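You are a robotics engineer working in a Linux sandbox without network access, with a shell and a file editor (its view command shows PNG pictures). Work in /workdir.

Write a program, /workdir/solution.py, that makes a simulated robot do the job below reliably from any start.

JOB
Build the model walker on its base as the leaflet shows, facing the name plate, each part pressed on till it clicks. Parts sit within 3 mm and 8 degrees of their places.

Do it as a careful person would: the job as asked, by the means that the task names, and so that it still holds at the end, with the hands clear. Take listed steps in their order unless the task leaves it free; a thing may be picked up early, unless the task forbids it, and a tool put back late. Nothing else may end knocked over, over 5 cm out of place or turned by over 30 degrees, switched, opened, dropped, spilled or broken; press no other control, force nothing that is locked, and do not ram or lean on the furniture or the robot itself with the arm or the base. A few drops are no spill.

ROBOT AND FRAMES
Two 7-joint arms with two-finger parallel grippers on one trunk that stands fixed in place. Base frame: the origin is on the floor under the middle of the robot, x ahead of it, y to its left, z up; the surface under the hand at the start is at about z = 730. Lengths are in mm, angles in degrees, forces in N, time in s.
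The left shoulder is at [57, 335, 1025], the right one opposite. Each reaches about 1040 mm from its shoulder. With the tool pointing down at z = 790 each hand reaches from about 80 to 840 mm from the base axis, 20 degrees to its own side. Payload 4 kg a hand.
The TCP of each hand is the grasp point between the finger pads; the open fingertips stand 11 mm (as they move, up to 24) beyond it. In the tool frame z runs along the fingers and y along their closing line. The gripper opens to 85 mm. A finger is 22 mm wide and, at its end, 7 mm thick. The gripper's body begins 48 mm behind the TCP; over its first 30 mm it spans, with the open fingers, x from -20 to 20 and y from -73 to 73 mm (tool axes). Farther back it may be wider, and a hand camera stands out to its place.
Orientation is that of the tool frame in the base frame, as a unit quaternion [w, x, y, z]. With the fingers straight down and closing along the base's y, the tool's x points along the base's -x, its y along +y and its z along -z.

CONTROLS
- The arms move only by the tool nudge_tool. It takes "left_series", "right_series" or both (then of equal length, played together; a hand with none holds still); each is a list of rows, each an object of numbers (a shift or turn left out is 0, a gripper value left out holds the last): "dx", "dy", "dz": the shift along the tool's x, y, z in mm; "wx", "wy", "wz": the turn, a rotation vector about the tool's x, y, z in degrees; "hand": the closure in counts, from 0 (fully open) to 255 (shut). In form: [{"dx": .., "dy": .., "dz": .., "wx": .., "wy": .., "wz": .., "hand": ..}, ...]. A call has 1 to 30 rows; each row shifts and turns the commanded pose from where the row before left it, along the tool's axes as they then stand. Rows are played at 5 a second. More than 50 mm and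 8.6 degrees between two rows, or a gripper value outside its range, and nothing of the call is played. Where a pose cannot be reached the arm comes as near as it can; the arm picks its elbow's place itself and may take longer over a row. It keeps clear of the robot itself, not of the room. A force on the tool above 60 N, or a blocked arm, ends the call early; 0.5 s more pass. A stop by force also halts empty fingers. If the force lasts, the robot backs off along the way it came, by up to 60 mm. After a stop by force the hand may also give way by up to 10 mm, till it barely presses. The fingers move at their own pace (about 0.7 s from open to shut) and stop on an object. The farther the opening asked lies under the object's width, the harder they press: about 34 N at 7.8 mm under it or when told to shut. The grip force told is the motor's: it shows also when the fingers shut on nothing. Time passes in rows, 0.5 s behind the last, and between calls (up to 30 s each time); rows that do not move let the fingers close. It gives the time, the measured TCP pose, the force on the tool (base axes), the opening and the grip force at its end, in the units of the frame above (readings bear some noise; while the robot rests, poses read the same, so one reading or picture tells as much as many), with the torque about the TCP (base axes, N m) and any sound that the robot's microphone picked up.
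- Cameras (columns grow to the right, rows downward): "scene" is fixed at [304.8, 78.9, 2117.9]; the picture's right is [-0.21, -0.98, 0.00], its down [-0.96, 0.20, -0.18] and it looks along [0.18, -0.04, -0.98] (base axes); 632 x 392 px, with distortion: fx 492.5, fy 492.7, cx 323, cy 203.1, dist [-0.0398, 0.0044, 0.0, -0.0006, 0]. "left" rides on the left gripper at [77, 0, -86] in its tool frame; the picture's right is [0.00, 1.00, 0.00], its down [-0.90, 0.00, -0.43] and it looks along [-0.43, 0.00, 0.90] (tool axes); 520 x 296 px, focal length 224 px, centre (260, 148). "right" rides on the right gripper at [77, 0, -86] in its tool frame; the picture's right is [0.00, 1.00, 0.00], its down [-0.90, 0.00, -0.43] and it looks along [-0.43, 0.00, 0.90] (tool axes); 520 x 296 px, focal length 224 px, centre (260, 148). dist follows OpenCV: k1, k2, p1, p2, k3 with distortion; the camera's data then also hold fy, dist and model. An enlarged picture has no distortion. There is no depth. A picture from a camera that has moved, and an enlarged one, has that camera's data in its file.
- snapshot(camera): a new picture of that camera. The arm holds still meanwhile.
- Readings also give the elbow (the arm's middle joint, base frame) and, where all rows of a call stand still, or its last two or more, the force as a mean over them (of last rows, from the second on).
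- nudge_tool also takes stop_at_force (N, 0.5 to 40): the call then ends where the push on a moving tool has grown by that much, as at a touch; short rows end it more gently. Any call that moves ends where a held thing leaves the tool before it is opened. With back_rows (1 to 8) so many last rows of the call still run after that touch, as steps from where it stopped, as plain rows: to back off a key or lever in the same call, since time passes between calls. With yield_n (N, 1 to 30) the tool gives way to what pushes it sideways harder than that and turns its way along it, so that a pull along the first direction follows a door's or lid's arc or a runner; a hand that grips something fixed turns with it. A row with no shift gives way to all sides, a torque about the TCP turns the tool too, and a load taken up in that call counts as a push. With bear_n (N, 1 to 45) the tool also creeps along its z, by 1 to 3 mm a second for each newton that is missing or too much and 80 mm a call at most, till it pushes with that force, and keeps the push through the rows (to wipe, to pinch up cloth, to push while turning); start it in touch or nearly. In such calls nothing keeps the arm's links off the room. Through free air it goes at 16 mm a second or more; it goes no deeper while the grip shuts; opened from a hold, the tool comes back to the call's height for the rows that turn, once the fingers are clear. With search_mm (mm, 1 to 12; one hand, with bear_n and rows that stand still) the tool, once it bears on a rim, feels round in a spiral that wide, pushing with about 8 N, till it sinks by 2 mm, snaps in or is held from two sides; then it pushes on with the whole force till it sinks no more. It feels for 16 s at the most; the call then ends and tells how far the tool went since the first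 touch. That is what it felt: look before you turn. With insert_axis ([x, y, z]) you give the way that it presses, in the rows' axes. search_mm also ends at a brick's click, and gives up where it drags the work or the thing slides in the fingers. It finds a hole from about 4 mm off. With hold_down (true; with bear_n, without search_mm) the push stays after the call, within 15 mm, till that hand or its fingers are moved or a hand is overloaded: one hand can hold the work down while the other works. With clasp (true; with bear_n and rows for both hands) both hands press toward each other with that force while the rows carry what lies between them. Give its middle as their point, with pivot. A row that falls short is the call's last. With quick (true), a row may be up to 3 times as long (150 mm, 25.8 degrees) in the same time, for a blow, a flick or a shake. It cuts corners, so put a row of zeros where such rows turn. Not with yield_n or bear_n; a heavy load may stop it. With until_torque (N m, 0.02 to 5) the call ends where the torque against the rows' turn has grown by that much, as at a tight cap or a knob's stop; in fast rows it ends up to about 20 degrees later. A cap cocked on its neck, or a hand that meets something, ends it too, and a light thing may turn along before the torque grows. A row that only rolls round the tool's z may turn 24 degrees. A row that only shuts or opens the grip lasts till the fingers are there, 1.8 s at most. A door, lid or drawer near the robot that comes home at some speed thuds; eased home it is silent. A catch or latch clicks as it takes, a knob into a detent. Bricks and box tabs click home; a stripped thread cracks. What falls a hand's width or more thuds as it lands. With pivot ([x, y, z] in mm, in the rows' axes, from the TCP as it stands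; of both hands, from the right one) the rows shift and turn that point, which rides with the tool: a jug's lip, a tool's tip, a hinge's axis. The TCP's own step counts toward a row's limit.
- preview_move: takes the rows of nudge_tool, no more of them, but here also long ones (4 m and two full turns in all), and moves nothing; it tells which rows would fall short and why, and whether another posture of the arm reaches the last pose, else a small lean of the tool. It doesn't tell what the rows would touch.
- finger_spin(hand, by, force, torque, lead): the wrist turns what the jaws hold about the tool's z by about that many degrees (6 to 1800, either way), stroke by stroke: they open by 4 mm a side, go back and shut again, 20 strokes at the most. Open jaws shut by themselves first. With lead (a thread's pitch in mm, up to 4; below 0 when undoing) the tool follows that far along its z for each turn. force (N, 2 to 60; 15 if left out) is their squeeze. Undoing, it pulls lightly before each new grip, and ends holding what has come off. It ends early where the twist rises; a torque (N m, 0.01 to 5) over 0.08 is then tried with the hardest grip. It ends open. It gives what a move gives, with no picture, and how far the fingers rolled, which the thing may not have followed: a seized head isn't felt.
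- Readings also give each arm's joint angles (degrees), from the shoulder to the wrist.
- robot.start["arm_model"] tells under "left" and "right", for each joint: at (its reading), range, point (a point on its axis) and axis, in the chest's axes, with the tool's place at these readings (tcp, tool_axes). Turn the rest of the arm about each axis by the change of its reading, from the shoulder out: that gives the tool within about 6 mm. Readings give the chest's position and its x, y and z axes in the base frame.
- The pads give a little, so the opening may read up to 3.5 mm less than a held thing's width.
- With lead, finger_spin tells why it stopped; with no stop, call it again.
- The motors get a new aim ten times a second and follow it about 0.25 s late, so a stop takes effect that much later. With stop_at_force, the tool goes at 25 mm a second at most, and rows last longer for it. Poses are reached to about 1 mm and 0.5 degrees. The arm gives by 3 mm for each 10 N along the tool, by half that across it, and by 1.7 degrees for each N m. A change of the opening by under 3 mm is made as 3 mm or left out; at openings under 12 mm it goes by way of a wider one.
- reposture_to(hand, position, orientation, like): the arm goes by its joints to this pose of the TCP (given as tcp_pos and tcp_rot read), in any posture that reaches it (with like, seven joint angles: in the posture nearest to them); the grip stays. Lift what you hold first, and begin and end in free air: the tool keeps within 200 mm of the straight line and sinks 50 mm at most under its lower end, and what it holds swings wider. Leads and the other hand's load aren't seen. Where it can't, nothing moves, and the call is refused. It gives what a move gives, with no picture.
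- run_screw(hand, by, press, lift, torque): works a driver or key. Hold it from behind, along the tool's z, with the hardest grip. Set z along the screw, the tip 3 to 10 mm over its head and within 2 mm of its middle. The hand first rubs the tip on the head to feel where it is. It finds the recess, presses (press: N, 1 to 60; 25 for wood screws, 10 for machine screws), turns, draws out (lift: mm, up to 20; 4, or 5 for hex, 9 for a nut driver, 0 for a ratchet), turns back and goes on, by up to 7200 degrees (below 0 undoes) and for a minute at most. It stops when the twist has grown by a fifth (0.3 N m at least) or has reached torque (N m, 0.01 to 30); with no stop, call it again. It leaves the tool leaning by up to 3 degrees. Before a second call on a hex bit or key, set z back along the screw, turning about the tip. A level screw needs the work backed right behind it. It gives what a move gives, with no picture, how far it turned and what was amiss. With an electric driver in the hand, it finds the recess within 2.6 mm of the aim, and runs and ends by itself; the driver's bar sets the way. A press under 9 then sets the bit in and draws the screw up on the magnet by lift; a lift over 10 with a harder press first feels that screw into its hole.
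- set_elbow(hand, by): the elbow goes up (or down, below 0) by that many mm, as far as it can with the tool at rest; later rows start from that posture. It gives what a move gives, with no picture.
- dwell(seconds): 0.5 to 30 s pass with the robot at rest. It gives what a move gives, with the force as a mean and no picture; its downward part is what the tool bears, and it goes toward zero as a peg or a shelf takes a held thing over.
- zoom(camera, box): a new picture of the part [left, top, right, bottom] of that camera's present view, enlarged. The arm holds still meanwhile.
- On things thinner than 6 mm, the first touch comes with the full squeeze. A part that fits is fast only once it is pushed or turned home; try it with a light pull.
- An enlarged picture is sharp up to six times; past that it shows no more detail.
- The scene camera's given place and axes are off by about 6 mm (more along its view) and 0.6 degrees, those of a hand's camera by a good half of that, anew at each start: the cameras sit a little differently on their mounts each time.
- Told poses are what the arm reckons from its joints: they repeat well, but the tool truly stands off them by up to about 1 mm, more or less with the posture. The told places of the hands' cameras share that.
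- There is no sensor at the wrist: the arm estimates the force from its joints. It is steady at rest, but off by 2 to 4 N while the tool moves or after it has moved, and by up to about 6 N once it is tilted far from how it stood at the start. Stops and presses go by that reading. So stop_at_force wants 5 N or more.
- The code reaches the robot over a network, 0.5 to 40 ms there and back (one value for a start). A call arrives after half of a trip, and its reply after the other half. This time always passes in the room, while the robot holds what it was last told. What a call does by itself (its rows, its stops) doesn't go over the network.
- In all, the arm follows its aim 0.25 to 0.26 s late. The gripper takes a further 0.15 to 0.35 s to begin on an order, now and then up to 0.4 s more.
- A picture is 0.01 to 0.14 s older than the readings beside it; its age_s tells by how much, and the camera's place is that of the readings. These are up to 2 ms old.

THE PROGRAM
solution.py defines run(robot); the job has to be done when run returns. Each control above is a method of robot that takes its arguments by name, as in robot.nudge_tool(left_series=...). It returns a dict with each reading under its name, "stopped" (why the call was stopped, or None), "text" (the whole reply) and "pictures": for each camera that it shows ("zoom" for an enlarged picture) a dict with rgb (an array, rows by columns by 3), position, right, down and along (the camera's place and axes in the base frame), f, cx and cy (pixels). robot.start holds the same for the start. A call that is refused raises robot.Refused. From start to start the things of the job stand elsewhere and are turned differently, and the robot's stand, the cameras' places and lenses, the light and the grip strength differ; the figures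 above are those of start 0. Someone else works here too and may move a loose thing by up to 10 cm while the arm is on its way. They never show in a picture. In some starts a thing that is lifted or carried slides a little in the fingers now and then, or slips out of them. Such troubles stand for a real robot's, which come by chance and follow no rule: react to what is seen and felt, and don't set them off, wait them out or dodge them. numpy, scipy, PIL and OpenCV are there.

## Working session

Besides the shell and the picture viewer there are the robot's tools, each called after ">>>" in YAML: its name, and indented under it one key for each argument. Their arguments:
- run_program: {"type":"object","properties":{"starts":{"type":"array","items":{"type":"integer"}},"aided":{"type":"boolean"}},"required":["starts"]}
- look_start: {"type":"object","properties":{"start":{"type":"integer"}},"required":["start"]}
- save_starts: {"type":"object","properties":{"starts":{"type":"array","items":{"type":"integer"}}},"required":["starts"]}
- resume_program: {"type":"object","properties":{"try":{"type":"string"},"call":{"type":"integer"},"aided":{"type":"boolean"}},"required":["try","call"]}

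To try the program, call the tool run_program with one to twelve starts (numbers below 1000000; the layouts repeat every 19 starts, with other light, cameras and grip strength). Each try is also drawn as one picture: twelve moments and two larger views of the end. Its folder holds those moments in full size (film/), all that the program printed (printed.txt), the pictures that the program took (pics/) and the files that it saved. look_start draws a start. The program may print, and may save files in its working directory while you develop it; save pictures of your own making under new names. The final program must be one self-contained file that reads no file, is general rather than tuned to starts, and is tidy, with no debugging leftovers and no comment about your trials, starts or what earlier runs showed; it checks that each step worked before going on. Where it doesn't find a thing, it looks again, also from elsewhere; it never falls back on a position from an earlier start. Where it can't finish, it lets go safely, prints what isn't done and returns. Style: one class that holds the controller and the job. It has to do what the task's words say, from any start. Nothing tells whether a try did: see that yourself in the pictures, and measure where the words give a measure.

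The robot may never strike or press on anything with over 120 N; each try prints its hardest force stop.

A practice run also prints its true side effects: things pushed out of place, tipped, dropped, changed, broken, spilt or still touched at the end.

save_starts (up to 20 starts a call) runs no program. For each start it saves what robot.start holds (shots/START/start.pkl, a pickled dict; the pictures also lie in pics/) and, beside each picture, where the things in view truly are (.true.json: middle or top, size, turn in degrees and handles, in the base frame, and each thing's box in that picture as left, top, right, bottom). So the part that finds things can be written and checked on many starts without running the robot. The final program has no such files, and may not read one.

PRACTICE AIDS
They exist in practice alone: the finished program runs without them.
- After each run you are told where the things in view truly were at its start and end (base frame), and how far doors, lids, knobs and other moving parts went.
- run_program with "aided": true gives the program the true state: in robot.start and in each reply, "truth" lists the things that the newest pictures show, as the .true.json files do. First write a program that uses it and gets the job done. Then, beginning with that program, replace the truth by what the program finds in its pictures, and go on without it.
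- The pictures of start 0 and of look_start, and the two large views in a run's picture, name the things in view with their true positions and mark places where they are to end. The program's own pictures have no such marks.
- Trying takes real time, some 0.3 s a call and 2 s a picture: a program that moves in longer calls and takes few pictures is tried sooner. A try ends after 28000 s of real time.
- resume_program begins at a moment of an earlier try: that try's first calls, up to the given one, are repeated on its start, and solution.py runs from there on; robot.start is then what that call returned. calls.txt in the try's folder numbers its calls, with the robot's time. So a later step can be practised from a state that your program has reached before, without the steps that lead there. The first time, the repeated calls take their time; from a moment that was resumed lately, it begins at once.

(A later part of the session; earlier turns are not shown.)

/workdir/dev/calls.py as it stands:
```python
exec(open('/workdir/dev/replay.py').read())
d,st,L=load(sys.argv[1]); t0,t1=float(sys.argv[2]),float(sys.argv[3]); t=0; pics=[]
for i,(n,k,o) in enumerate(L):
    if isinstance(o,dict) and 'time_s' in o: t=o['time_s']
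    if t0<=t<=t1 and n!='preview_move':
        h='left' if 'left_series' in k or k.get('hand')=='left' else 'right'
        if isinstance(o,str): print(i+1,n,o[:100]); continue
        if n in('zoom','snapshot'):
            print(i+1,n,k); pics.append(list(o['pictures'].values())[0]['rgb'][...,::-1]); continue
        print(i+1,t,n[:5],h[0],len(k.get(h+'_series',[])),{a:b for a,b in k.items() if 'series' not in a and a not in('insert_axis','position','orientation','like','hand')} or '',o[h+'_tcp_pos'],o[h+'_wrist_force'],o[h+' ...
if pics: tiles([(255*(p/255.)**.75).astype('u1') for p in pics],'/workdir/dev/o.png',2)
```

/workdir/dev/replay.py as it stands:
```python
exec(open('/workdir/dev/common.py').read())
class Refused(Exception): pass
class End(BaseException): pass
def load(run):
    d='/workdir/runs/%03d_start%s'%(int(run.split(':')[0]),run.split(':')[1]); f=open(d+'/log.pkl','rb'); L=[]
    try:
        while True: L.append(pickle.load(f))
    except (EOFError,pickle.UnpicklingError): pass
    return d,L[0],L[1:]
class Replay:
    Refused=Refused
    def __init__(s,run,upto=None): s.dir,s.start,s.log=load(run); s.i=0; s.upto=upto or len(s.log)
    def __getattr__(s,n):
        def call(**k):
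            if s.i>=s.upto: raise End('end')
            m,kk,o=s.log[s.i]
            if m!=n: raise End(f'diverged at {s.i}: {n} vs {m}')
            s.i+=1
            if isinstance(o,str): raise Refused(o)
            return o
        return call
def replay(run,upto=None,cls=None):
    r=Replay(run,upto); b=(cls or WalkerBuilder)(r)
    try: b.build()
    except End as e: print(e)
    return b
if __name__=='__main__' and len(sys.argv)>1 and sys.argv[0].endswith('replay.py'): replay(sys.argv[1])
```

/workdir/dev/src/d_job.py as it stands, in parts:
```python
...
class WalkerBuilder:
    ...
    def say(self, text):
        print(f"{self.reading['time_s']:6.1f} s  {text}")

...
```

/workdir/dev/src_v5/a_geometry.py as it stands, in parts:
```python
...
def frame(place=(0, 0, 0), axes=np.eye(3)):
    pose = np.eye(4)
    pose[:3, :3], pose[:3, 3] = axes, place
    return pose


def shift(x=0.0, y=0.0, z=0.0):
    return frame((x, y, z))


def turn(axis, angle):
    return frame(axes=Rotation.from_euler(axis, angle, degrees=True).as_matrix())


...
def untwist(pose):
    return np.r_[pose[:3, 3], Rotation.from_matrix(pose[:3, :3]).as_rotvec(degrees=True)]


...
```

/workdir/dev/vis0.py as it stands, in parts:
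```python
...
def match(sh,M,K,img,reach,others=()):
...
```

```bash
cd /workdir/dev && grep -n "" ../runs/022_start30/say.txt | awk -F: '$1>45' | cut -c1-200 | head -70; OMP_NUM_THREADS=1 python3 calls.py 022:30 436 480
```

```text
46: 212.3 s    square [1.4 0.7 0.6] 0.4 force [3.1, 1.1, -0.4]
47: 213.1 s    square [0.6 0.4 0.5] 0.4 force [4.2, 1.9, 0.5]
48: 213.8 s    square [ 0.2 -0.3  0.8] 0.2 force [3.5, 1.9, 1.3]
49: 216.0 s  the straight leg has clicked home
50: 216.0 s    review unseen []
51: 216.0 s  hip: right 15>15 w62.2
52: 222.5 s    sight 1.54 moved [1.  4.7]
53: 223.6 s    sight 1.55 moved [0.7 0.1]
54: 228.4 s    gap 61.9 of 62.2, force 33.7 off [ 0.4  0.   0.3 -0.5 -0.2 -0.1]
55: 231.2 s    walker 1.36 changed [ 0.6 -1.  -0.   0.   0.  -0.7]
56: 231.2 s    play 0.64 [ 0.2 -0.  -0. ] turned [-0.3  0.3  0.1]
57: 231.2 s    play 0.77 [-0.1 -0.3  0.2] turned [0.  0.4 0.2]
58: 231.2 s    held 1.46 1.46 fast changed [-1.4 -0.3 -1.1 -0.   0.   0. ]
59: 234.3 s    held 1.49 1.49 fast changed [-0.  0. -0. -0.  0.  0.]
60: 246.3 s    push 8.3/1 7.8/4 7.5/5 6.2/6 5.8/8 4.7/8 4.2/10 3.7/12 3.6/14 -0.1/12 click
61: 247.3 s    aside [0. 0.] air [-0.4  0.1  9.7] landed [0.7 0.7 0.1]
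62: 247.3 s    footing 0.69 changed [ 0.  -1.2  0.  -0.  -0.  -0.1]
63: 247.3 s    square [0.9 0.  0.7] 0.8 force [0.6, 3.1, 0.2]
64: 248.3 s    square [ 1.  -0.1  0.8] 0.2 force [2.0, 3.0, 1.3]
65: 249.1 s    square [ 0.7 -0.1  1.1] 0.4 force [3.9, 3.2, 1.9]
66: 249.8 s    square [ 0.6 -0.1  1.1] 0.3 force [4.7, 3.2, 1.9]
67: 254.0 s  the hip has clicked home
68: 254.0 s    review unseen []
69: 254.0 s  torso: right 15>15 w76.2
70: 261.7 s    sight 1.42 moved [1.8 2.1]
71: 262.9 s    sight 1.43 moved [0.4 0.3]
72: 268.8 s    gap 76.0 of 76.2, force 33.8 off [0.5 0.2 0.3 0.3 0.5 0.2]
73: 274.1 s    walker 1.38 changed [ 0.4 -0.2 -0.   0.   0.  -0.4]
74: 274.1 s    play 0.85 [ 0.2 -0.3  0.7] turned [-0.6  1.   0.1]
75: 274.1 s    held 1.42 1.42 fast changed [ 0.5 -0.3  0.4  0.   0.  -0. ]
76: 277.1 s    held 1.46 1.46 fast changed [-0.  0. -0.  0.  0. -0.]
77: 288.4 s    push 8.4/1 7.4/3 6.6/5 6.3/7 5.8/9 4.8/10 4.4/11 4.1/13 3.6/15 -0.5/14 click
78: 289.4 s    aside [0. 0.] air [ 0.  -0.2  9.3] landed [ 1.1  0.8 -0.4]
79: 289.4 s    footing 0.74 changed [-0.  -0.1 -0.   0.   0.   0. ]
80: 289.4 s    square [1.4 0.  1.2] 0.7 force [2.1, 1.9, 2.6]
81: 290.4 s    square [ 1.4 -0.1  1.3] 0.3 force [3.9, 2.0, 2.8]
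82: 291.1 s    square [1.1 0.  1.3] 0.3 force [5.6, 2.8, 3.4]
83: 291.8 s    square [0.6 0.  1.3] 0.3 force [6.5, 2.4, 4.0]
84: 295.8 s  the torso has clicked home
85: 295.8 s    review unseen []
86: 295.8 s  claw arm: right 8>8 w22, right 38>60 w22, left 15>15 w22
87: 304.1 s    sight 1.48 moved [0.6 0.2]
88: 305.1 s    sight 1.49 moved [0.3 0.3]
89: 308.9 s    gap 22.0 of 22, force 34.0 off [-0.2 -0.2 -0.1  0.7 -0.4 -0.3]
90: 312.3 s    held 1.44 1.48 fast changed [-1.1 -0.7 -0.5  0.1 -0.  -0.1]
91: 318.4 s  claw arm: right 38>60 w22, left 15>15 w22
92: 327.7 s    sight 1.51 moved [1.  0.9]
93: 328.9 s    sight 1.52 moved [1.1 0.3]
94: 333.7 s    gap 22.0 of 22, force 33.9 off [ 0.5 -0.1  0.   0.   0.8 -0.2]
95: 337.7 s    held 1.49 1.55 LOOSE changed [ 0.  -0.2  0.1  0.1  0.5 -0.4]
96: 344.9 s  claw arm: left 15>15 w22
97: 366.5 s    sight 1.47 moved [1.7 0.6]
98: 367.6 s    sight 1.47 moved [0.6 0.5]
99: 372.0 s    gap 22.0 of 22, force 33.5 off [ 0.7 -0.   0.5 -0.2 -0.  -0.3]
100: 375.2 s    walker 1.26 changed [-1.2 -0.3  0.   0.   0.  -0.7]
101: 375.2 s    play 0.73 [-0.1 -0.2  0.7] turned [ 1.4  0.5 -0. ]
102: 375.2 s    held 1.43 1.44 fast changed [-0.4 -0.3 -0.3 -0.  -0.   0. ]
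103: 377.8 s    held 1.41 1.44 fast changed [-0.  0. -0. -0. -0.  0.]
104: 388.7 s    push 7.1/2 6.0/4 5.3/5 4.9/7 4.2/8 3.1/9 2.5/11 1.6/14 -1.9/13 click
105: 389.6 s    aside [0. 0.] air [-0.8 -0.6  8.6] landed [-0.2  0.2 -1.3]
106: 389.6 s    footing 0.72 changed [-0.8  0.6 -0.   0.   0.  -0.7]
107: 389.6 s    square [-1.4  0.3 -1. ] 0.5 force [1.1, 1.8, 2.9]
108: 390.8 s    square [-0.4 -0.4 -0.1] 0.3 force [-0.2, 2.7, -0.5]
109: 391.5 s    square [-0.3 -0.5  0. ] 0.4 force [-0.3, 2.5, -1.1]
110: 392.2 s    square [ 0.5 -0.4  0.4] 0.5 force [-0.4, 2.3, -0.1]
111: 394.4 s  the claw arm has clicked home
112: 394.4 s    review unseen []
113: 394.4 s  lamp arm: left 12>60 w22, left 15>15 w22
114: 402.4 s    sight 1.49 moved [1.5 4. ]
115: 403.6 s    sight 1.47 moved [0.8 0.7]
384 437.6 nudge l 5  [722.0, -16.1, 908.4] [0.6, 0.3, 1.1] [-0.15, 0.3, -0.02] 22.0  
386 438.5 nudge l 2 {'stop_at_force': 9} [722.0, -16.1, 897.6] [-0.4, 0.4, -0.2] [-0.17, -0.05, 0.13] 22.0  
387 zoom {'camera': 'left', 'box': [167, 125, 376, 244]}
388 439.7 nudge l 1  [722.1, -16.3, 898.1] [-0.3, 0.4, -0.1] [-0.18, -0.03, 0.13] 22.0  
389 441.0 nudge l 3  [719.9, -4.1, 894.6] [0.3, -1.6, 0.7] [0.21, 0.03, 0.02] 22.0  
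390 441.8 nudge l 1  [720.2, -4.1, 893.1] [-0.1, -0.9, 0.6] [0.14, -0.03, 0.04] 22.0  
391 442.5 nudge l 1  [720.2, -4.1, 891.9] [0.1, -1.2, 1.1] [0.18, 0.03, 0.02] 22.0  
392 443.2 nudge l 1  [719.4, -4.2, 890.1] [-0.1, 0.2, 1.1] [-0.11, 0.07, 0.0] 22.0  
393 443.9 nudge l 1  [719.8, -4.0, 889.4] [-0.5, 0.0, 2.2] [-0.17, 0.06, 0.03] 22.0  
394 444.6 nudge l 1  [719.6, -4.2, 888.4] [-0.5, -0.1, 3.8] [-0.1, 0.08, 0.03] 22.0  
395 445.3 nudge l 1  [719.9, -4.3, 887.6] [-0.5, 0.0, 5.6] [-0.21, 0.05, 0.03] 22.0  
396 446.0 nudge l 1  [719.9, -4.3, 887.3] [-1.0, 0.1, 7.3] [-0.22, 0.04, 0.03] 22.0  
397 446.8 nudge l 1  [719.9, -4.4, 886.9] [-1.4, 0.2, 8.4] [-0.19, 0.07, 0.02] 22.0  
398 447.5 nudge l 1  [720.2, -4.6, 886.4] [-1.3, 0.1, 10.2] [-0.18, 0.1, 0.04] 22.0  
399 448.2 nudge l 1  [720.5, -5.0, 885.0] [0.6, -0.6, 11.3] [-0.08, 0.32, -0.01] 22.0  
400 448.9 nudge l 1  [720.3, -5.2, 884.7] [1.1, -0.9, 12.4] [-0.05, 0.35, -0.01] 22.0  
401 449.6 nudge l 1  [720.2, -5.1, 884.5] [1.3, -1.3, 14.2] [-0.07, 0.38, -0.01] 22.0  
402 450.3 nudge l 1  [720.1, -5.9, 883.6] [1.3, -2.4, 13.9] [-0.06, 0.54, -0.08] 22.0  
403 451.0 nudge l 1  [719.7, -7.5, 881.9] [1.4, -3.6, 17.0] [-0.05, 0.46, 0.11] 22.0  
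404 451.8 nudge l 1  [719.8, -7.5, 881.8] [1.0, -4.4, 16.2] [0.07, 0.14, -0.03] 22.0  
405 452.5 nudge l 1  [720.0, -7.4, 881.5] [1.3, -5.4, 18.3] [0.11, 0.53, -0.01] 22.0  
406 453.2 nudge l 1  [720.4, -7.3, 881.0] [1.4, -5.2, 18.1] [0.03, 0.52, -0.02] 22.0  
407 454.0 nudge l 1  [720.2, -6.9, 880.7] [1.0, -6.1, 17.4] [0.06, 0.12, -0.04] 22.0  
408 454.7 nudge l 1  [720.0, -7.7, 879.4] [1.7, -6.2, 16.2] [-0.04, 0.03, -0.01] 22.0  
409 455.4 nudge l 1  [719.9, -6.4, 876.3] [0.0, -6.8, 14.2] [-0.08, 0.25, 0.07] 22.0  
410 456.6 nudge l 3  [719.4, -6.7, 877.6] [-1.4, 0.9, -0.6] [-0.27, -0.08, 0.15] 22.0 pop 
412 459.5 nudge l 10  [545.4, 11.3, 817.9] [1.1, -0.6, -1.0] [0.04, 0.25, -0.11] 22.0  
413 461.5 nudge l 9 {'stop_at_force': 5} [545.7, 10.4, 802.6] [-1.1, -0.7, 0.7] [-0.02, -0.02, 0.13] 22.0  stopped in row 7 (left hand): the force on the tool changed by as much as was asked; the commanded pose now lies on the row's line, as far along as the tool got
414 462.6 nudge l 1  [545.7, 10.4, 802.5] [-0.8, -0.8, 0.5] [0.02, -0.02, 0.11] 34.4  
415 463.9 nudge l 3  [545.7, 20.2, 837.4] [-0.8, 0.2, -1.1] [-0.19, 0.03, -0.02] 34.4  
416 zoom {'camera': 'left', 'box': [0, 0, 520, 296]}
418 468.0 nudge l 16  [653.4, 58.4, 992.2] [0.6, 0.5, -0.7] [-0.12, 0.25, -0.14] 34.4  
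419 zoom {'camera': 'left', 'box': [136, 1, 394, 148]}
421 471.4 nudge l 12  [652.9, 57.8, 991.7] [1.0, 1.3, -0.7] [-0.22, 0.32, -0.07] 34.4  
422 zoom {'camera': 'left', 'box': [176, 47, 397, 173]}
424 474.7 nudge l 12  [653.2, 58.0, 992.3] [-0.2, 0.3, -0.1] [0.03, 0.17, 0.04] 34.4  
425 zoom {'camera': 'left', 'box': [167, 83, 341, 182]}
427 478.1 nudge l 12  [652.8, 57.6, 991.7] [1.1, 0.6, -0.7] [-0.15, 0.32, -0.1] 34.4  
428 zoom {'camera': 'left', 'box': [141, 45, 327, 151]}
```

View /workdir/dev/o.png

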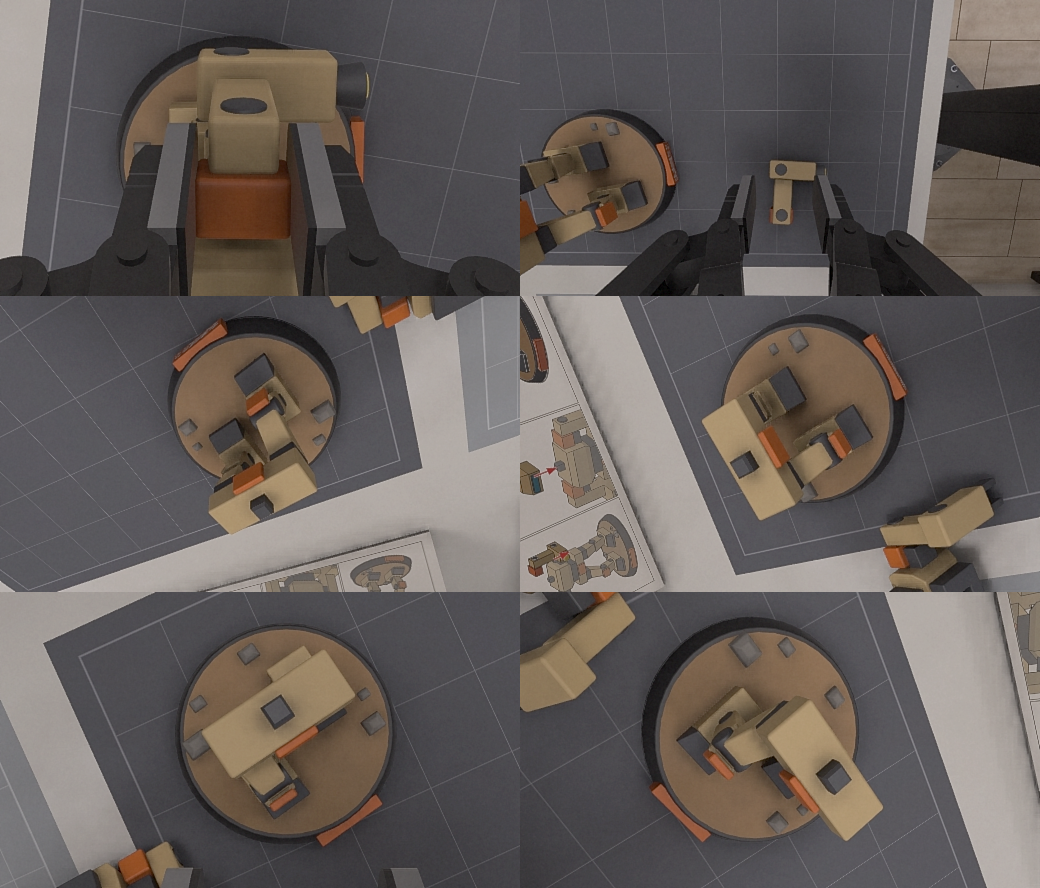

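```bash
cd /workdir/dev && sed -n 116,135p ../runs/022_start30/say.txt | cut -c1-260; python3 - <<'E'
import glob,re
for f in sorted(glob.glob('/workdir/runs/0[12]*_start*/say.txt')):
    if int(f.split('/')[3][:3])<17: continue
    cur=None; L=open(f).read().split('\n')
    for i,l in enumerate(L):
        m=re.match(r'\s*[\d.]+ s  (claw arm|lamp arm|head|torso|hip|bent leg|straight leg)!?:(.*)',l)
        if m: cur=m.group(1); g=m.group(2)
        if ' push ' in l and cur and 'arm' in cur and 'tip' not in l: print(f.split('/')[3][:3]+':'+f.split('/')[3][9:],cur[:4],g,l.split('push')[1][-95:],L[i+1].split('landed')[-1])
E
```

```text
 407.2 s    gap 22.0 of 22, force 33.6 off [-0.   0.1  0.4 -0.1  0.1  0.2]
 410.9 s    held 1.27 1.30 fast changed [ 0.6 -0.2  0.6  0.   0.  -0. ]
 417.2 s  lamp arm: left 15>15 w22
 427.5 s    sight 1.35 moved [1.  0.7]
 428.5 s    sight 1.37 moved [0.6 0.8]
 431.8 s    gap 22.0 of 22, force 33.4 off [ 0.1  0.5 -0.1  0.2  0.1  0.3]
 435.3 s    walker 1.36 changed [ 0.9  0.5 -0.   0.   0.  -1. ]
 435.3 s    play 0.80 [-0.2 -0.1  0.3] turned [-1.  -0.1 -0.2]
 435.3 s    held 1.34 1.39 fast changed [-0.4 -0.4 -0.2 -0.  -0.  -0. ]
 438.5 s    held 1.35 1.37 fast changed [ 0.1 -0.1  0.1 -0.  -0.  -0. ]
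 455.4 s    push 7.2/1 6.2/3 5.4/4 5.1/6 4.7/7 4.2/9 2.8/10 2.5/11 2.3/13 1.4/13 -0.3/16 -0.4/15 -0.7/17 -1.2/17 -1.5/16 -2.8/15 -5.9/13 jam
 456.6 s  heard 'pop'
 456.6 s  trouble: a joint has come apart
 463.9 s    review unseen ['torso', 'claw arm']
 468.0 s    review unseen ['torso', 'claw arm']
 471.4 s    review unseen ['torso', 'claw arm']
 474.7 s    review unseen ['torso', 'claw arm']
 478.1 s    review unseen ['torso', 'claw arm']
 478.1 s  looking for the torso
 486.5 s    from the hand: 0.84
018:10 claw  left 15>16 w22  7.3/2 6.2/4 5.7/5 5.2/7 4.2/8 3.3/10 2.3/12 2.0/13 -1.8/11 click  [2.  1.8]
018:10 lamp  left 15>16 w22  7.9/1 5.7/2 5.2/4 4.3/5 3.7/7 2.0/8 1.5/9 -1.6/7 click  [-0.7 -1.8]
018:11 claw  left 15>15 w22  8.3/2 6.9/5 6.5/6 5.9/8 5.0/9 4.2/11 3.7/12 0.2/11 click  [0.5 0.4]
018:11 lamp  left 15>16 w22  7.6/2 6.7/3 5.9/5 5.8/6 4.9/8 3.9/8 3.5/9 2.6/12 1.9/13 -1.8/11 click  [ 0.7 -2.4]
018:12 claw  left 30>29 w22  9.8/1 9.5/4 9.0/6 8.7/7 8.2/9 6.8/8 6.3/11 5.9/11 5.6/14 -0.4/8 click  [-0.7 -3. ]
018:12 lamp  left 12>60 w22  7.4/-0 6.1/2 5.2/4 4.4/5 4.0/6 2.9/6 2.1/7 1.5/9 -1.7/10 click  [0.2 1.3]
018:13 claw  left 15>15 w22  8.1/3 6.4/5 6.0/7 5.5/9 4.2/10 3.3/12 2.3/13 -1.5/10 click  [ 0.1 -2.3]
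018:13 lamp  left 27>45 w22  7.5/2 6.2/2 5.3/4 4.8/7 4.4/10 3.9/12 3.3/15 3.1/16 2.9/17 2.5/19 jam  [0.  1.6]
018:13 lamp  left 15>15 w22  7.4/1 6.6/3 6.0/5 5.2/7 3.9/8 3.4/10 -0.1/9 click  [ 0.4 -0. ]
018:8 claw  right 15>15 w22  7.3/2 6.8/3 5.7/5 5.4/7 4.9/8 3.7/10 3.2/11 2.0/13 -2.0/10 click  [-1.  2.]
018:8 lamp  left 15>15 w22  8.5/1 6.9/1 6.2/2 4.8/3 3.9/5 2.9/7 1.8/8 1.0/10 -2.1/9 click  [ 1.3 -1.9]
019:12 claw  left 30>30 w22  7.8/2 6.8/3 6.4/5 5.6/7 5.2/7 4.0/11 3.5/11 2.4/12 2.1/12 -1.1/12 click  [ 0.6 -1.9 -0.2]
019:12 lamp  left 12>60 w22  6.0/0 4.6/1 3.3/1 2.8/3 2.5/5 1.8/7 0.6/9 0.1/10 -0.5/12 -4.0/10 click  [ 0.4  0.6 -3.2]
019:14 claw  right 15>15 w22  7.7/2 6.6/4 6.2/5 5.5/7 4.5/7 4.1/9 3.3/10 -0.2/7 click  [-0.5 -0.9  0.3]
019:14 lamp  right 30>30 w22  8.4/2 7.2/3 6.9/4 6.3/6 6.0/7 4.6/8 4.2/10 3.8/11 0.4/10 click  [0.6 0.3 1.1]
019:15 claw  left 15>15 w22  7.1/2 6.5/4 6.0/6 5.0/8 3.9/9 3.2/11 2.7/12 -0.6/10 click  [ 0.8  0.1 -0. ]
019:15 lamp  left 15>15 w22  8.1/1 7.5/2 6.3/4 6.0/4 5.4/6 4.2/6 3.9/8 3.1/10 2.6/11 -0.5/10 click  [ 1.6 -1.   0.3]
019:9 claw  left 15>15 w22  7.6/3 6.8/4 6.4/6 5.9/9 5.4/10 4.1/10 3.8/12 2.6/14 -0.7/11 click  [ 1.  -1.5 -0.1]
019:9 lamp  left 27>45 w22  7.7/2 6.8/3 6.5/5 6.0/7 4.6/9 4.0/11 3.3/13 -0.2/12 click  [0.9 0.3 0.5]
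020:102 claw  left 15>15 w22  7.4/2 6.6/4 6.0/7 5.4/8 4.2/10 3.2/11 0.0/9 click  [ 0.6 -0.2  1. ]
020:102 lamp  right 27>45 w22  7.5/1 6.3/2 5.1/4 4.6/6 3.3/8 2.8/9 1.8/12 -1.9/10 click  [ 0.7 -0.6 -1.4]
020:106 claw  left 15>15 w22  7.3/2 6.4/3 5.6/5 5.1/7 4.1/8 3.7/9 3.0/11 -0.6/8 click  [ 0.4  0.4 -0.3]
020:106 lamp  left 30>30 w22  6.4/0 4.5/-0 2.6/0 0.9/-0 -0.7/-0 -2.9/-0 -4.4/-0 -7.0/0 jam  [ -3.2 -16.5  -6. ]
020:108 claw  right 15>15 w22  7.3/2 6.3/4 5.9/5 5.6/8 4.4/8 3.6/9 3.0/11 -0.7/11 click  [ 1.2 -0.7 -0.1]
020:108 lamp  left 27>45 w22  8.0/1 6.3/3 5.1/6 4.5/9 2.9/9 2.3/11 -0.9/9 click  [ 0.8  0.6 -0.3]
020:16 claw  left 15>15 w22  7.3/3 6.2/5 5.7/6 5.2/7 4.7/8 3.2/8 2.4/10 2.0/12 -2.1/12 click  [ 1.8  0.3 -0.9]
020:16 lamp  right 27>45 w22  8.9/2 6.8/4 6.3/5 5.6/6 4.1/7 3.1/8 -0.2/7 click  [1.  0.8 0.4]
020:17 claw  right 15>15 w22  7.4/3 6.9/4 6.3/5 5.6/7 4.5/7 3.8/11 3.0/12 -0.4/10 click  [-0.1  2.   0.1]
020:17 lamp  right 27>45 w22  7.8/1 6.6/3 5.9/5 5.4/6 4.2/7 3.7/9 2.9/11 -0.5/8 click  [1.2 0.  0.4]
020:18 claw  right 15>15 w22  7.5/2 7.0/4 6.4/6 5.7/7 5.0/10 4.4/12 4.0/14 0.6/11 click  [-0.1  0.2  1.4]
020:18 lamp  left 30>30 w22  7.6/2 7.1/3 6.3/5 5.9/6 5.5/8 4.6/8 3.9/10 3.1/12 2.6/13 -0.3/11 click  [1.3 0.1 0.5]
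020:38 claw  left 15>15 w22  7.5/2 6.0/3 5.7/5 4.7/7 4.2/8 3.1/10 2.6/11 -1.1/9 click  [ 1.3 -1.3 -0.6]
020:38 lamp  left 12>60 w22  6.7/2 5.2/6 4.7/8 4.2/10 3.0/10 2.2/13 -1.5/10 click  [ 0.4  0.8 -0.8]
020:99 claw  left 15>15 w22  7.2/2 6.4/2 5.6/5 5.0/7 3.9/10 3.3/11 2.0/11 -1.3/10 click  [-0.  -1.9 -0.4]
020:99 lamp  left 27>45 w22  7.4/1 6.2/4 5.6/7 4.9/9 3.3/11 2.5/13 -0.9/11 click  [ 0.7 -0.  -0.3]
021:106 claw  left 15>15 w22  7.4/2 6.6/3 5.7/5 5.2/7 4.7/8 3.6/10 2.5/11 2.0/12 -1.0/11 click  [ 0.7  0.3 -0.2]
021:106 lamp  left 30>30 w22  7.4/2 6.0/3 5.4/4 4.8/6 4.6/7 4.0/8 2.9/10 2.6/12 1.7/13 -1.9/11 click  [ 1.  -1.6 -1. ]
021:108 claw  right 15>15 w22  7.5/2 6.3/3 5.8/5 5.5/7 4.1/9 3.1/11 2.6/12 1.8/14 -1.2/14 click  [ 1.9 -0.8 -0.6]
021:108 lamp  left 27>45 w22  7.1/1 5.8/3 4.9/4 4.1/6 3.1/9 1.8/10 0.9/12 -2.3/10 click  [ 0.2  1.3 -1.5]
021:16 claw  left 1>1 w22  7.3/2 6.3/4 5.8/5 5.2/6 4.3/7 3.4/8 2.9/10 -0.6/8 click  [ 0.4  1.8 -0.1]
021:16 lamp  right 15>15 w22  7.1/3 6.2/5 5.2/5 4.9/7 4.1/10 2.7/11 2.2/13 1.5/15 -1.9/12 click  [ 1.2  0.5 -0.9]
022:16 claw  left 15>15 w22  7.2/3 6.3/4 5.9/6 5.3/8 4.9/9 3.5/11 3.0/12 -0.7/9 click  [ 1.4  0.3 -0.2]
022:16 lamp  right 15>15 w22  7.9/2 6.8/4 6.3/6 5.7/8 4.8/9 3.9/11 0.2/8 click  [0.3 0.8 0.7]
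022:18 claw  right 15>15 w22  7.1/1 6.2/3 5.7/6 5.3/7 4.1/8 3.6/10 2.9/10 -0.5/8 click  [ 0.1 -0.2 -0. ]
022:18 lamp  right 15>15 w22  7.8/1 6.6/4 5.9/5 5.5/6 5.0/8 4.6/9 3.3/10 2.8/12 2.3/13 -1.9/11 click  [ 1.4  1.1 -0.9]
022:29 claw  left 15>15 w22  7.3/2 6.1/2 5.5/4 5.0/6 3.7/9 3.0/10 2.5/12 -1.0/10 click  [ 1.1  0.  -0.3]
022:29 lamp  left 27>45 w22  6.9/3 6.2/5 5.3/7 4.8/8 3.9/10 2.7/11 1.9/15 -1.7/14 click  [-0.5 -0.3 -1.1]
022:30 claw  left 15>15 w22  7.1/2 6.0/4 5.3/5 4.9/7 4.2/8 3.1/9 2.5/11 1.6/14 -1.9/13 click  [-0.2  0.2 -1.3]
022:30 lamp  left 15>15 w22 7 4.2/9 2.8/10 2.5/11 2.3/13 1.4/13 -0.3/16 -0.4/15 -0.7/17 -1.2/17 -1.5/16 -2.8/15 -5.9/13 jam  456.6 s  heard 'pop'
022:31 claw  right 30>30 w22  7.3/2 5.8/3 4.3/3 3.6/3 2.7/6 2.4/7 2.1/9 0.9/9 0.1/10 -0.4/12 -3.4/10 click  [ 1.6 -1.  -2.7]
022:31 lamp  left 30>30 w22  7.1/2 6.3/4 5.9/6 5.5/7 4.7/9 3.7/9 2.9/11 2.4/13 -1.2/11 click  [ 0.4  0.2 -2.1]
022:32 claw  right 15>15 w22  7.8/1 6.5/3 6.0/5 5.3/6 4.4/7 3.9/8 3.1/10 2.4/11 -0.8/10 click  [ 1.1 -0.8 -0.4]
022:32 lamp  left 27>45 w22  6.9/1 6.1/2 4.8/6 4.4/7 2.5/8 1.9/10 0.7/8 -2.0/12 click  [ 0.5  1.2 -1. ]
```

```bash
cd /workdir/dev && cat > exp_base.py <<'E'
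class X:
    def __init__(s,robot,hand,yaw,side):
        s.r=robot; s.h=hand; s.o=robot.start; s.aim=s.tool(); s.t0=s.tool(); s.f0=np.array(s.o[hand+'_wrist_force'])
        s.W=(turn('z',yaw))[:3,:3]; s.out=s.W[:,0]*side; s.side=side; s.heard=''
    def tool(s):
        w,*xyz=s.o[s.h+'_tcp_rot']; return frame(s.o[s.h+'_tcp_pos'],Rotation.from_quat([*xyz,w]).as_matrix())
    def go(s,poses,**k):
        steps=[untwist(inv(a)@b) for a,b in zip([s.aim,*poses],poses)]
        s.o=s.r.nudge_tool(**{s.h+'_series':[dict(zip(('dx','dy','dz','wx','wy','wz'),map(float,x))) for x in steps]},**k); s.aim=poses[-1]
        if s.o['stopped']: s.aim=s.tool()
        s.heard=s.o.get('heard','')
    def step(s,dz,dout=0,tilt=0,pivot=None,**k):
        g=shift(*(s.out*dout+(0,0,dz)))@s.aim
        if tilt:
            p=(s.t0[:3,3]+(0,0,-30)) if pivot is None else pivot
            g=frame(p)@frame(axes=Rotation.from_rotvec(s.W[:,1]*s.side*tilt,degrees=True).as_matrix())@frame(-p)@g
        s.go([g],**k)
    def fz(s): return s.o[s.h+'_wrist_force'][2]-s.f0[2]
    def log(s,truth=True):
        d=(s.tool()-s.t0)[:3,3]@s.W; f=(np.array(s.o[s.h+'_wrist_force'])-s.f0)@s.W; rv=Rotation.from_matrix(s.tool()[:3,:3]@s.t0[:3,:3].T).as_rotvec(degrees=True)@s.W
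        t=''
        if truth:
            T=s.r.snapshot(camera='scene').get('truth',[]); T=T if isinstance(T,list) else T['things']
            T+=[x for x in (lambda q:q if isinstance(q,list) else q['things'])(s.r.snapshot(camera=s.h).get('truth',[]))] if truth==2 else []
            D={x['name']:x for x in T}
            for n in ('model base','bent model leg','model hip block','model torso','lamp arm','claw arm'):
                if n in D: t+=f" {n.replace('model ','')[:4]} {','.join('%.0f'%v for v in D[n]['centre'])}/{D[n]['tilt']:.0f}"
        print(f"d {d[0]*s.side:.1f},{d[1]:.1f},{d[2]:.1f} r {rv[1]*s.side:.1f} f {f[0]*s.side:.1f},{f[1]:.1f},{f[2]:.1f} {s.heard}{t}")
E
cat > mkexp.sh <<'E'
#!/bin/sh
cd /workdir/dev; { sed -n '1,/^# -* shapes/p' src/a_geometry.py; cat exp_base.py; cat; } > ../solution.py
E
chmod +x mkexp.sh; ./mkexp.sh <<'E'
def run(robot):
    x=X(robot,'left',-79,1)
    for i in range(20):
        x.step(-2); x.log(2 if i%2 or i>8 else 0)
        if x.heard or x.fz()>22: break
E
```

```text
(no output)
```

>>> resume_program:
  try: "022_start30"
  call: 391
  aided: true

```text
start 30: the program ran to its end; ended at 454 s after 38 calls; force stops 0; side effects: walker torso is still touched; walker arm lamp is still touched; picture: runs/023_start30/film.png
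truly, at the start (base frame, mm): model base middle [716.0, 32.0, 741.0], turned -79.0 degrees; bent model leg middle [719.0, -122.0, 740.0], turned -170.0 degrees; straight model leg middle [458.0, 127.0, 740.0], turned 55.0 degrees; model hip block middle [536.0, 5.0, 742.0], turned -145.0 degrees; model torso middle [536.0, -111.0, 755.0], turned 82.0 degrees; claw arm middle [652.0, -308.0, 745.0], turned -120.0 degrees; lamp arm middle [554.0, 125.0, 742.0], turned -165.0 degrees; model head middle [672.0, -230.0, 740.0], turned -5.0 degrees; blue patch lead middle [504.0, 236.0, 733.0]; blue plug middle [596.0, 215.0, 736.0], turned -90.0 degrees; blue plug middle [596.0, 257.0, 736.0], turned -90.0 degrees; yellow patch lead middle [504.0, 328.0, 733.0]; yellow plug middle [596.0, 307.0, 736.0], turned -90.0 degrees; black piano key middle [527.0, -396.0, 744.0], turned -93.0 degrees; yellow plug middle [596.0, 349.0, 736.0], turned -90.0 degrees; white plug middle [596.0, 399.0, 736.0], turned -90.0 degrees
truly, at the end (base frame, mm): model base middle [713.0, 31.0, 741.0], turned -79.0 degrees; bent model leg middle [696.0, 52.0, 784.0], turned -78.0 degrees; straight model leg middle [727.0, 15.0, 784.0], turned -80.0 degrees; model hip block middle [711.0, 37.0, 827.0], turned -80.0 degrees; model torso middle [717.0, 25.0, 861.0], turned -80.0 degrees; claw arm middle [693.0, 63.0, 870.0], turned -77.0 degrees; lamp arm middle [709.0, -14.0, 835.0], turned -80.0 degrees; model head middle [672.0, -230.0, 740.0], turned -5.0 degrees; a piano key middle [509.0, -448.0, 738.0], turned -92.0 degrees; d piano key middle [509.0, -500.0, 738.0], turned -89.0 degrees; model walker leaflet middle [977.0, -83.0, 863.0], turned -92.0 degrees; black piano key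 middle [527.0, -396.0, 744.0], turned -93.0 degrees; high c piano key middle [509.0, -552.0, 738.0], turned -87.0 degrees; blue plug middle [596.0, 215.0, 736.0], turned -90.0 degrees; f piano key middle [509.0, -604.0, 738.0], turned -92.0 degrees; low c piano key middle [509.0, -656.0, 738.0], turned -87.0 degrees
d -0.0,-0.1,-2.0 r 0.0 f -1.6,-0.2,0.9 
d 0.0,-0.5,-3.0 r 0.0 f -1.3,-0.6,2.0  base 713,31,741/0 bent 697,49,784/0 hip  712,30,827/0 tors 716,31,856/2 lamp 709,-13,850/0 claw 692,69,844/2
d 0.1,-0.3,-4.1 r -0.0 f -0.9,-0.8,4.3 
d 0.3,-0.3,-4.6 r -0.2 f -1.2,-1.3,5.9  base 713,31,741/0 bent 697,49,784/0 hip  712,30,826/0 tors 716,30,856/2 lamp 709,-14,848/0 claw 692,68,845/2
d 0.4,-0.3,-5.1 r 0.1 f -0.2,-1.3,7.7 
d 0.5,0.0,-5.4 r 0.0 f -0.2,-1.8,9.2  base 713,31,741/0 bent 697,49,784/0 hip  712,31,826/0 tors 716,30,856/3 lamp 710,-14,847/0 claw 692,68,845/3
d 0.7,-0.1,-6.6 r 0.0 f -0.0,-1.1,8.3 
d 1.1,0.2,-7.1 r 0.0 f -0.6,-1.4,10.6  base 713,31,741/0 bent 697,49,784/0 hip  712,31,826/0 tors 716,30,856/4 lamp 710,-14,846/0 claw 691,68,846/4
d 1.3,0.2,-7.4 r 0.0 f -0.3,-1.8,12.3 
d 1.6,0.1,-7.8 r 0.0 f -0.6,-1.9,13.5  base 713,31,741/0 bent 697,49,784/0 hip  712,31,826/0 tors 716,29,856/5 lamp 710,-15,845/0 claw 691,67,847/5
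d 3.1,-0.8,-10.0 r -0.2 f 1.9,-1.2,13.8  base 713,31,741/0 bent 697,50,784/1 hip  712,32,827/0 tors 717,28,858/11 lamp 710,-17,843/0 claw 693,67,853/10
d 3.5,-0.7,-10.3 r -0.1 f 1.5,-0.6,15.8  base 713,31,741/0 bent 697,50,784/1 hip  712,32,827/0 tors 717,28,858/12 lamp 710,-17,842/0 claw 693,67,854/11
d 4.4,-0.6,-11.1 r -0.1 f 3.5,1.2,16.0  base 713,31,741/0 bent 697,50,784/1 hip  712,32,827/0 tors 717,27,858/14 lamp 710,-17,842/2 claw 693,66,856/12
d 4.9,-0.5,-11.9 r -0.3 f 4.2,2.1,17.3  base 713,31,741/0 bent 697,50,784/1 hip  712,33,827/0 tors 717,27,859/16 lamp 710,-17,841/3 claw 693,66,858/15
d 5.7,-1.1,-15.4 r -0.3 f 5.6,3.2,15.2  base 713,31,741/0 bent 696,51,784/3 hip  711,35,827/0 tors 717,26,860/24 lamp 709,-15,837/11 claw 693,64,865/22
d 5.9,-0.9,-17.6 r 0.0 f 4.7,1.8,13.6 pop base 713,31,741/0 bent 696,52,784/5 hip  711,37,827/0 tors 717,25,861/29 lamp 709,-14,835/15 claw 693,63,870/27
```

```bash
cd /workdir/dev && ./mkexp.sh <<'E'
def run(robot):
    x=X(robot,'left',-79,1)
    for i in range(20):
        x.step(-2,-1.0*(i>=3)); x.log(2 if i%2 or i>7 else 0)
        if x.heard or x.fz()>22: break
E
```

```text
(no output)
```

>>> resume_program:
  try: "022_start30"
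  call: 391
  aided: true

```text
start 30: the program ran to its end; ended at 451 s after 25 calls; force stops 0; side effects: walker arm lamp is still touched; picture: runs/024_start30/film.png
truly, at the start (base frame, mm): model base middle [716.0, 32.0, 741.0], turned -79.0 degrees; bent model leg middle [719.0, -122.0, 740.0], turned -170.0 degrees; straight model leg middle [458.0, 127.0, 740.0], turned 55.0 degrees; model hip block middle [536.0, 5.0, 742.0], turned -145.0 degrees; model torso middle [536.0, -111.0, 755.0], turned 82.0 degrees; claw arm middle [652.0, -308.0, 745.0], turned -120.0 degrees; lamp arm middle [554.0, 125.0, 742.0], turned -165.0 degrees; model head middle [672.0, -230.0, 740.0], turned -5.0 degrees; blue patch lead middle [504.0, 236.0, 733.0]; blue plug middle [596.0, 215.0, 736.0], turned -90.0 degrees; blue plug middle [596.0, 257.0, 736.0], turned -90.0 degrees; yellow patch lead middle [504.0, 328.0, 733.0]; yellow plug middle [596.0, 307.0, 736.0], turned -90.0 degrees; black piano key middle [527.0, -396.0, 744.0], turned -93.0 degrees; yellow plug middle [596.0, 349.0, 736.0], turned -90.0 degrees; white plug middle [596.0, 399.0, 736.0], turned -90.0 degrees
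truly, at the end (base frame, mm): model base middle [713.0, 31.0, 741.0], turned -79.0 degrees; bent model leg middle [696.0, 50.0, 784.0], turned -79.0 degrees; straight model leg middle [727.0, 13.0, 784.0], turned -79.0 degrees; model hip block middle [711.0, 33.0, 827.0], turned -79.0 degrees; model torso middle [716.0, 33.0, 856.0], turned -80.0 degrees; claw arm middle [691.0, 71.0, 845.0], turned -78.0 degrees; lamp arm middle [709.0, -11.0, 842.0], turned -81.0 degrees; model head middle [672.0, -230.0, 740.0], turned -5.0 degrees; a piano key middle [509.0, -448.0, 738.0], turned -92.0 degrees; d piano key middle [509.0, -500.0, 738.0], turned -89.0 degrees; model walker leaflet middle [977.0, -83.0, 863.0], turned -92.0 degrees; black piano key middle [527.0, -396.0, 744.0], turned -93.0 degrees; high c piano key middle [509.0, -552.0, 738.0], turned -87.0 degrees; blue plug middle [596.0, 215.0, 736.0], turned -90.0 degrees; f piano key middle [509.0, -604.0, 738.0], turned -92.0 degrees; low c piano key middle [509.0, -656.0, 738.0], turned -87.0 degrees
d -0.0,-0.1,-2.1 r 0.0 f -1.4,-0.1,0.7 
d 0.0,-0.5,-3.0 r 0.0 f -1.4,-0.6,1.8  base 713,31,741/0 bent 697,49,784/0 hip  712,30,827/0 tors 716,31,856/2 lamp 709,-13,850/0 claw 692,69,844/2
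d 0.2,-0.2,-4.1 r -0.0 f -0.9,-0.8,4.3 
d 0.1,-0.3,-4.6 r -0.0 f 0.0,-0.8,6.1  base 713,31,741/0 bent 697,49,784/0 hip  712,31,826/0 tors 716,31,856/2 lamp 709,-13,848/0 claw 692,69,845/2
d 0.1,-0.5,-5.2 r -0.1 f 0.8,-0.9,7.5 
d 0.0,-0.4,-5.4 r -0.2 f 1.7,-0.7,9.2  base 713,31,741/0 bent 697,49,784/0 hip  712,31,826/0 tors 716,31,856/2 lamp 709,-13,848/0 claw 692,69,845/2
d -0.5,-0.8,-6.1 r -0.2 f 2.7,-0.0,10.5 
d -0.8,-0.5,-6.6 r -0.4 f 3.8,-0.0,12.1  base 713,31,741/0 bent 697,50,784/1 hip  712,31,826/0 tors 716,31,856/3 lamp 709,-13,846/1 claw 692,69,845/3
d -0.9,-0.3,-7.2 r -0.5 f 3.6,-0.9,13.4  base 713,31,741/0 bent 697,50,784/1 hip  712,32,826/0 tors 716,31,856/3 lamp 709,-12,846/1 claw 692,69,845/3
d -1.2,-0.5,-7.4 r -0.6 f 5.1,-0.1,14.4  base 713,31,741/0 bent 697,50,784/1 hip  712,32,827/0 tors 716,32,856/3 lamp 709,-12,845/1 claw 692,70,845/3
d -2.8,-0.6,-10.3 r -0.5 f 5.6,-0.9,14.0 snap base 713,31,741/0 bent 696,50,784/2 hip  711,33,827/0 tors 716,33,856/2 lamp 709,-11,842/1 claw 691,71,845/2
```

```bash
cd /workdir/dev && ./mkexp.sh <<'E'
def run(robot):
    x=X(robot,'left',-79,1)
    for i in range(22):
        x.step(-2,-0.7*(i>=3)); x.log(2 if i>6 else 0) if i>4 else 0
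        if 'pop' in x.heard or x.fz()>25: break
E
```

```text
(no output)
```

>>> resume_program:
  try: "022_start30"
  call: 391
  aided: true

```text
start 30: the program ran to its end; ended at 456 s after 40 calls; force stops 0; side effects: walker arm lamp is still touched; picture: runs/025_start30/film.png
truly, at the start (base frame, mm): model base middle [716.0, 32.0, 741.0], turned -79.0 degrees; bent model leg middle [719.0, -122.0, 740.0], turned -170.0 degrees; straight model leg middle [458.0, 127.0, 740.0], turned 55.0 degrees; model hip block middle [536.0, 5.0, 742.0], turned -145.0 degrees; model torso middle [536.0, -111.0, 755.0], turned 82.0 degrees; claw arm middle [652.0, -308.0, 745.0], turned -120.0 degrees; lamp arm middle [554.0, 125.0, 742.0], turned -165.0 degrees; model head middle [672.0, -230.0, 740.0], turned -5.0 degrees; blue patch lead middle [504.0, 236.0, 733.0]; blue plug middle [596.0, 215.0, 736.0], turned -90.0 degrees; blue plug middle [596.0, 257.0, 736.0], turned -90.0 degrees; yellow patch lead middle [504.0, 328.0, 733.0]; yellow plug middle [596.0, 307.0, 736.0], turned -90.0 degrees; black piano key middle [527.0, -396.0, 744.0], turned -93.0 degrees; yellow plug middle [596.0, 349.0, 736.0], turned -90.0 degrees; white plug middle [596.0, 399.0, 736.0], turned -90.0 degrees
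truly, at the end (base frame, mm): model base middle [713.0, 31.0, 741.0], turned -79.0 degrees; bent model leg middle [696.0, 51.0, 784.0], turned -79.0 degrees; straight model leg middle [727.0, 14.0, 784.0], turned -80.0 degrees; model hip block middle [711.0, 33.0, 827.0], turned -79.0 degrees; model torso middle [716.0, 33.0, 856.0], turned -79.0 degrees; claw arm middle [691.0, 71.0, 846.0], turned -77.0 degrees; lamp arm middle [709.0, -11.0, 842.0], turned -81.0 degrees; model head middle [672.0, -230.0, 740.0], turned -5.0 degrees; a piano key middle [509.0, -448.0, 738.0], turned -92.0 degrees; d piano key middle [509.0, -500.0, 738.0], turned -89.0 degrees; model walker leaflet middle [977.0, -83.0, 863.0], turned -92.0 degrees; black piano key middle [527.0, -396.0, 744.0], turned -93.0 degrees; high c piano key middle [509.0, -552.0, 738.0], turned -87.0 degrees; blue plug middle [596.0, 215.0, 736.0], turned -90.0 degrees; f piano key middle [509.0, -604.0, 738.0], turned -92.0 degrees; low c piano key middle [509.0, -656.0, 738.0], turned -87.0 degrees
d 0.1,-0.2,-5.3 r -0.1 f -0.1,-0.9,8.1 
d -0.0,-0.1,-6.3 r -0.2 f 0.6,-0.7,8.5 
d -0.3,-0.5,-6.5 r -0.3 f 2.2,1.2,8.7  base 713,31,741/0 bent 697,50,784/1 hip  712,31,826/0 tors 716,31,856/3 lamp 709,-13,846/1 claw 691,69,845/3
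d -0.4,-0.6,-7.2 r -0.3 f 2.1,0.5,11.9  base 713,31,741/0 bent 697,50,784/1 hip  712,31,826/0 tors 716,31,856/3 lamp 709,-13,846/1 claw 691,69,846/3
d -0.6,-0.6,-7.7 r -0.5 f 2.4,0.1,13.6  base 713,31,741/0 bent 697,50,784/1 hip  712,31,826/0 tors 716,31,856/3 lamp 709,-13,845/1 claw 691,69,846/3
d -1.0,-0.5,-10.8 r -0.2 f 1.7,-1.9,13.5 snap base 713,31,741/0 bent 697,50,784/1 hip  712,32,827/0 tors 716,32,856/3 lamp 709,-12,842/1 claw 691,70,845/3
d -1.2,-0.7,-10.8 r -0.4 f 3.7,-0.8,14.4  base 713,31,741/0 bent 697,50,784/1 hip  711,32,827/0 tors 716,32,856/3 lamp 709,-12,842/1 claw 691,70,845/3
d -1.4,-0.6,-10.9 r -0.5 f 4.5,-1.0,16.6  base 713,31,741/0 bent 696,50,784/1 hip  711,32,827/0 tors 716,32,856/3 lamp 709,-12,842/1 claw 691,70,845/3
d -1.8,-0.6,-11.0 r -0.6 f 5.5,-1.2,18.4  base 713,31,741/0 bent 696,50,784/2 hip  711,33,827/0 tors 716,32,856/3 lamp 709,-12,842/1 claw 691,70,845/3
d -1.8,-0.6,-11.1 r -0.7 f 5.7,-1.3,20.4  base 713,31,741/0 bent 696,50,784/2 hip  711,33,827/0 tors 716,32,856/3 lamp 709,-12,842/1 claw 691,70,846/3
d -2.1,-0.6,-11.2 r -0.7 f 6.2,-1.4,22.7  base 713,31,741/0 bent 696,50,784/2 hip  711,33,827/0 tors 716,32,856/3 lamp 709,-12,842/1 claw 691,70,846/3
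d -2.2,-0.6,-11.2 r -0.8 f 6.3,-1.3,23.6  base 713,31,741/0 bent 696,51,784/2 hip  711,33,827/0 tors 716,33,856/3 lamp 709,-11,842/1 claw 691,71,846/3
d -2.4,-0.6,-11.3 r -0.9 f 6.8,-1.5,25.5  base 713,31,741/0 bent 696,51,784/2 hip  711,33,827/0 tors 716,33,856/4 lamp 709,-11,842/1 claw 691,71,846/4
```

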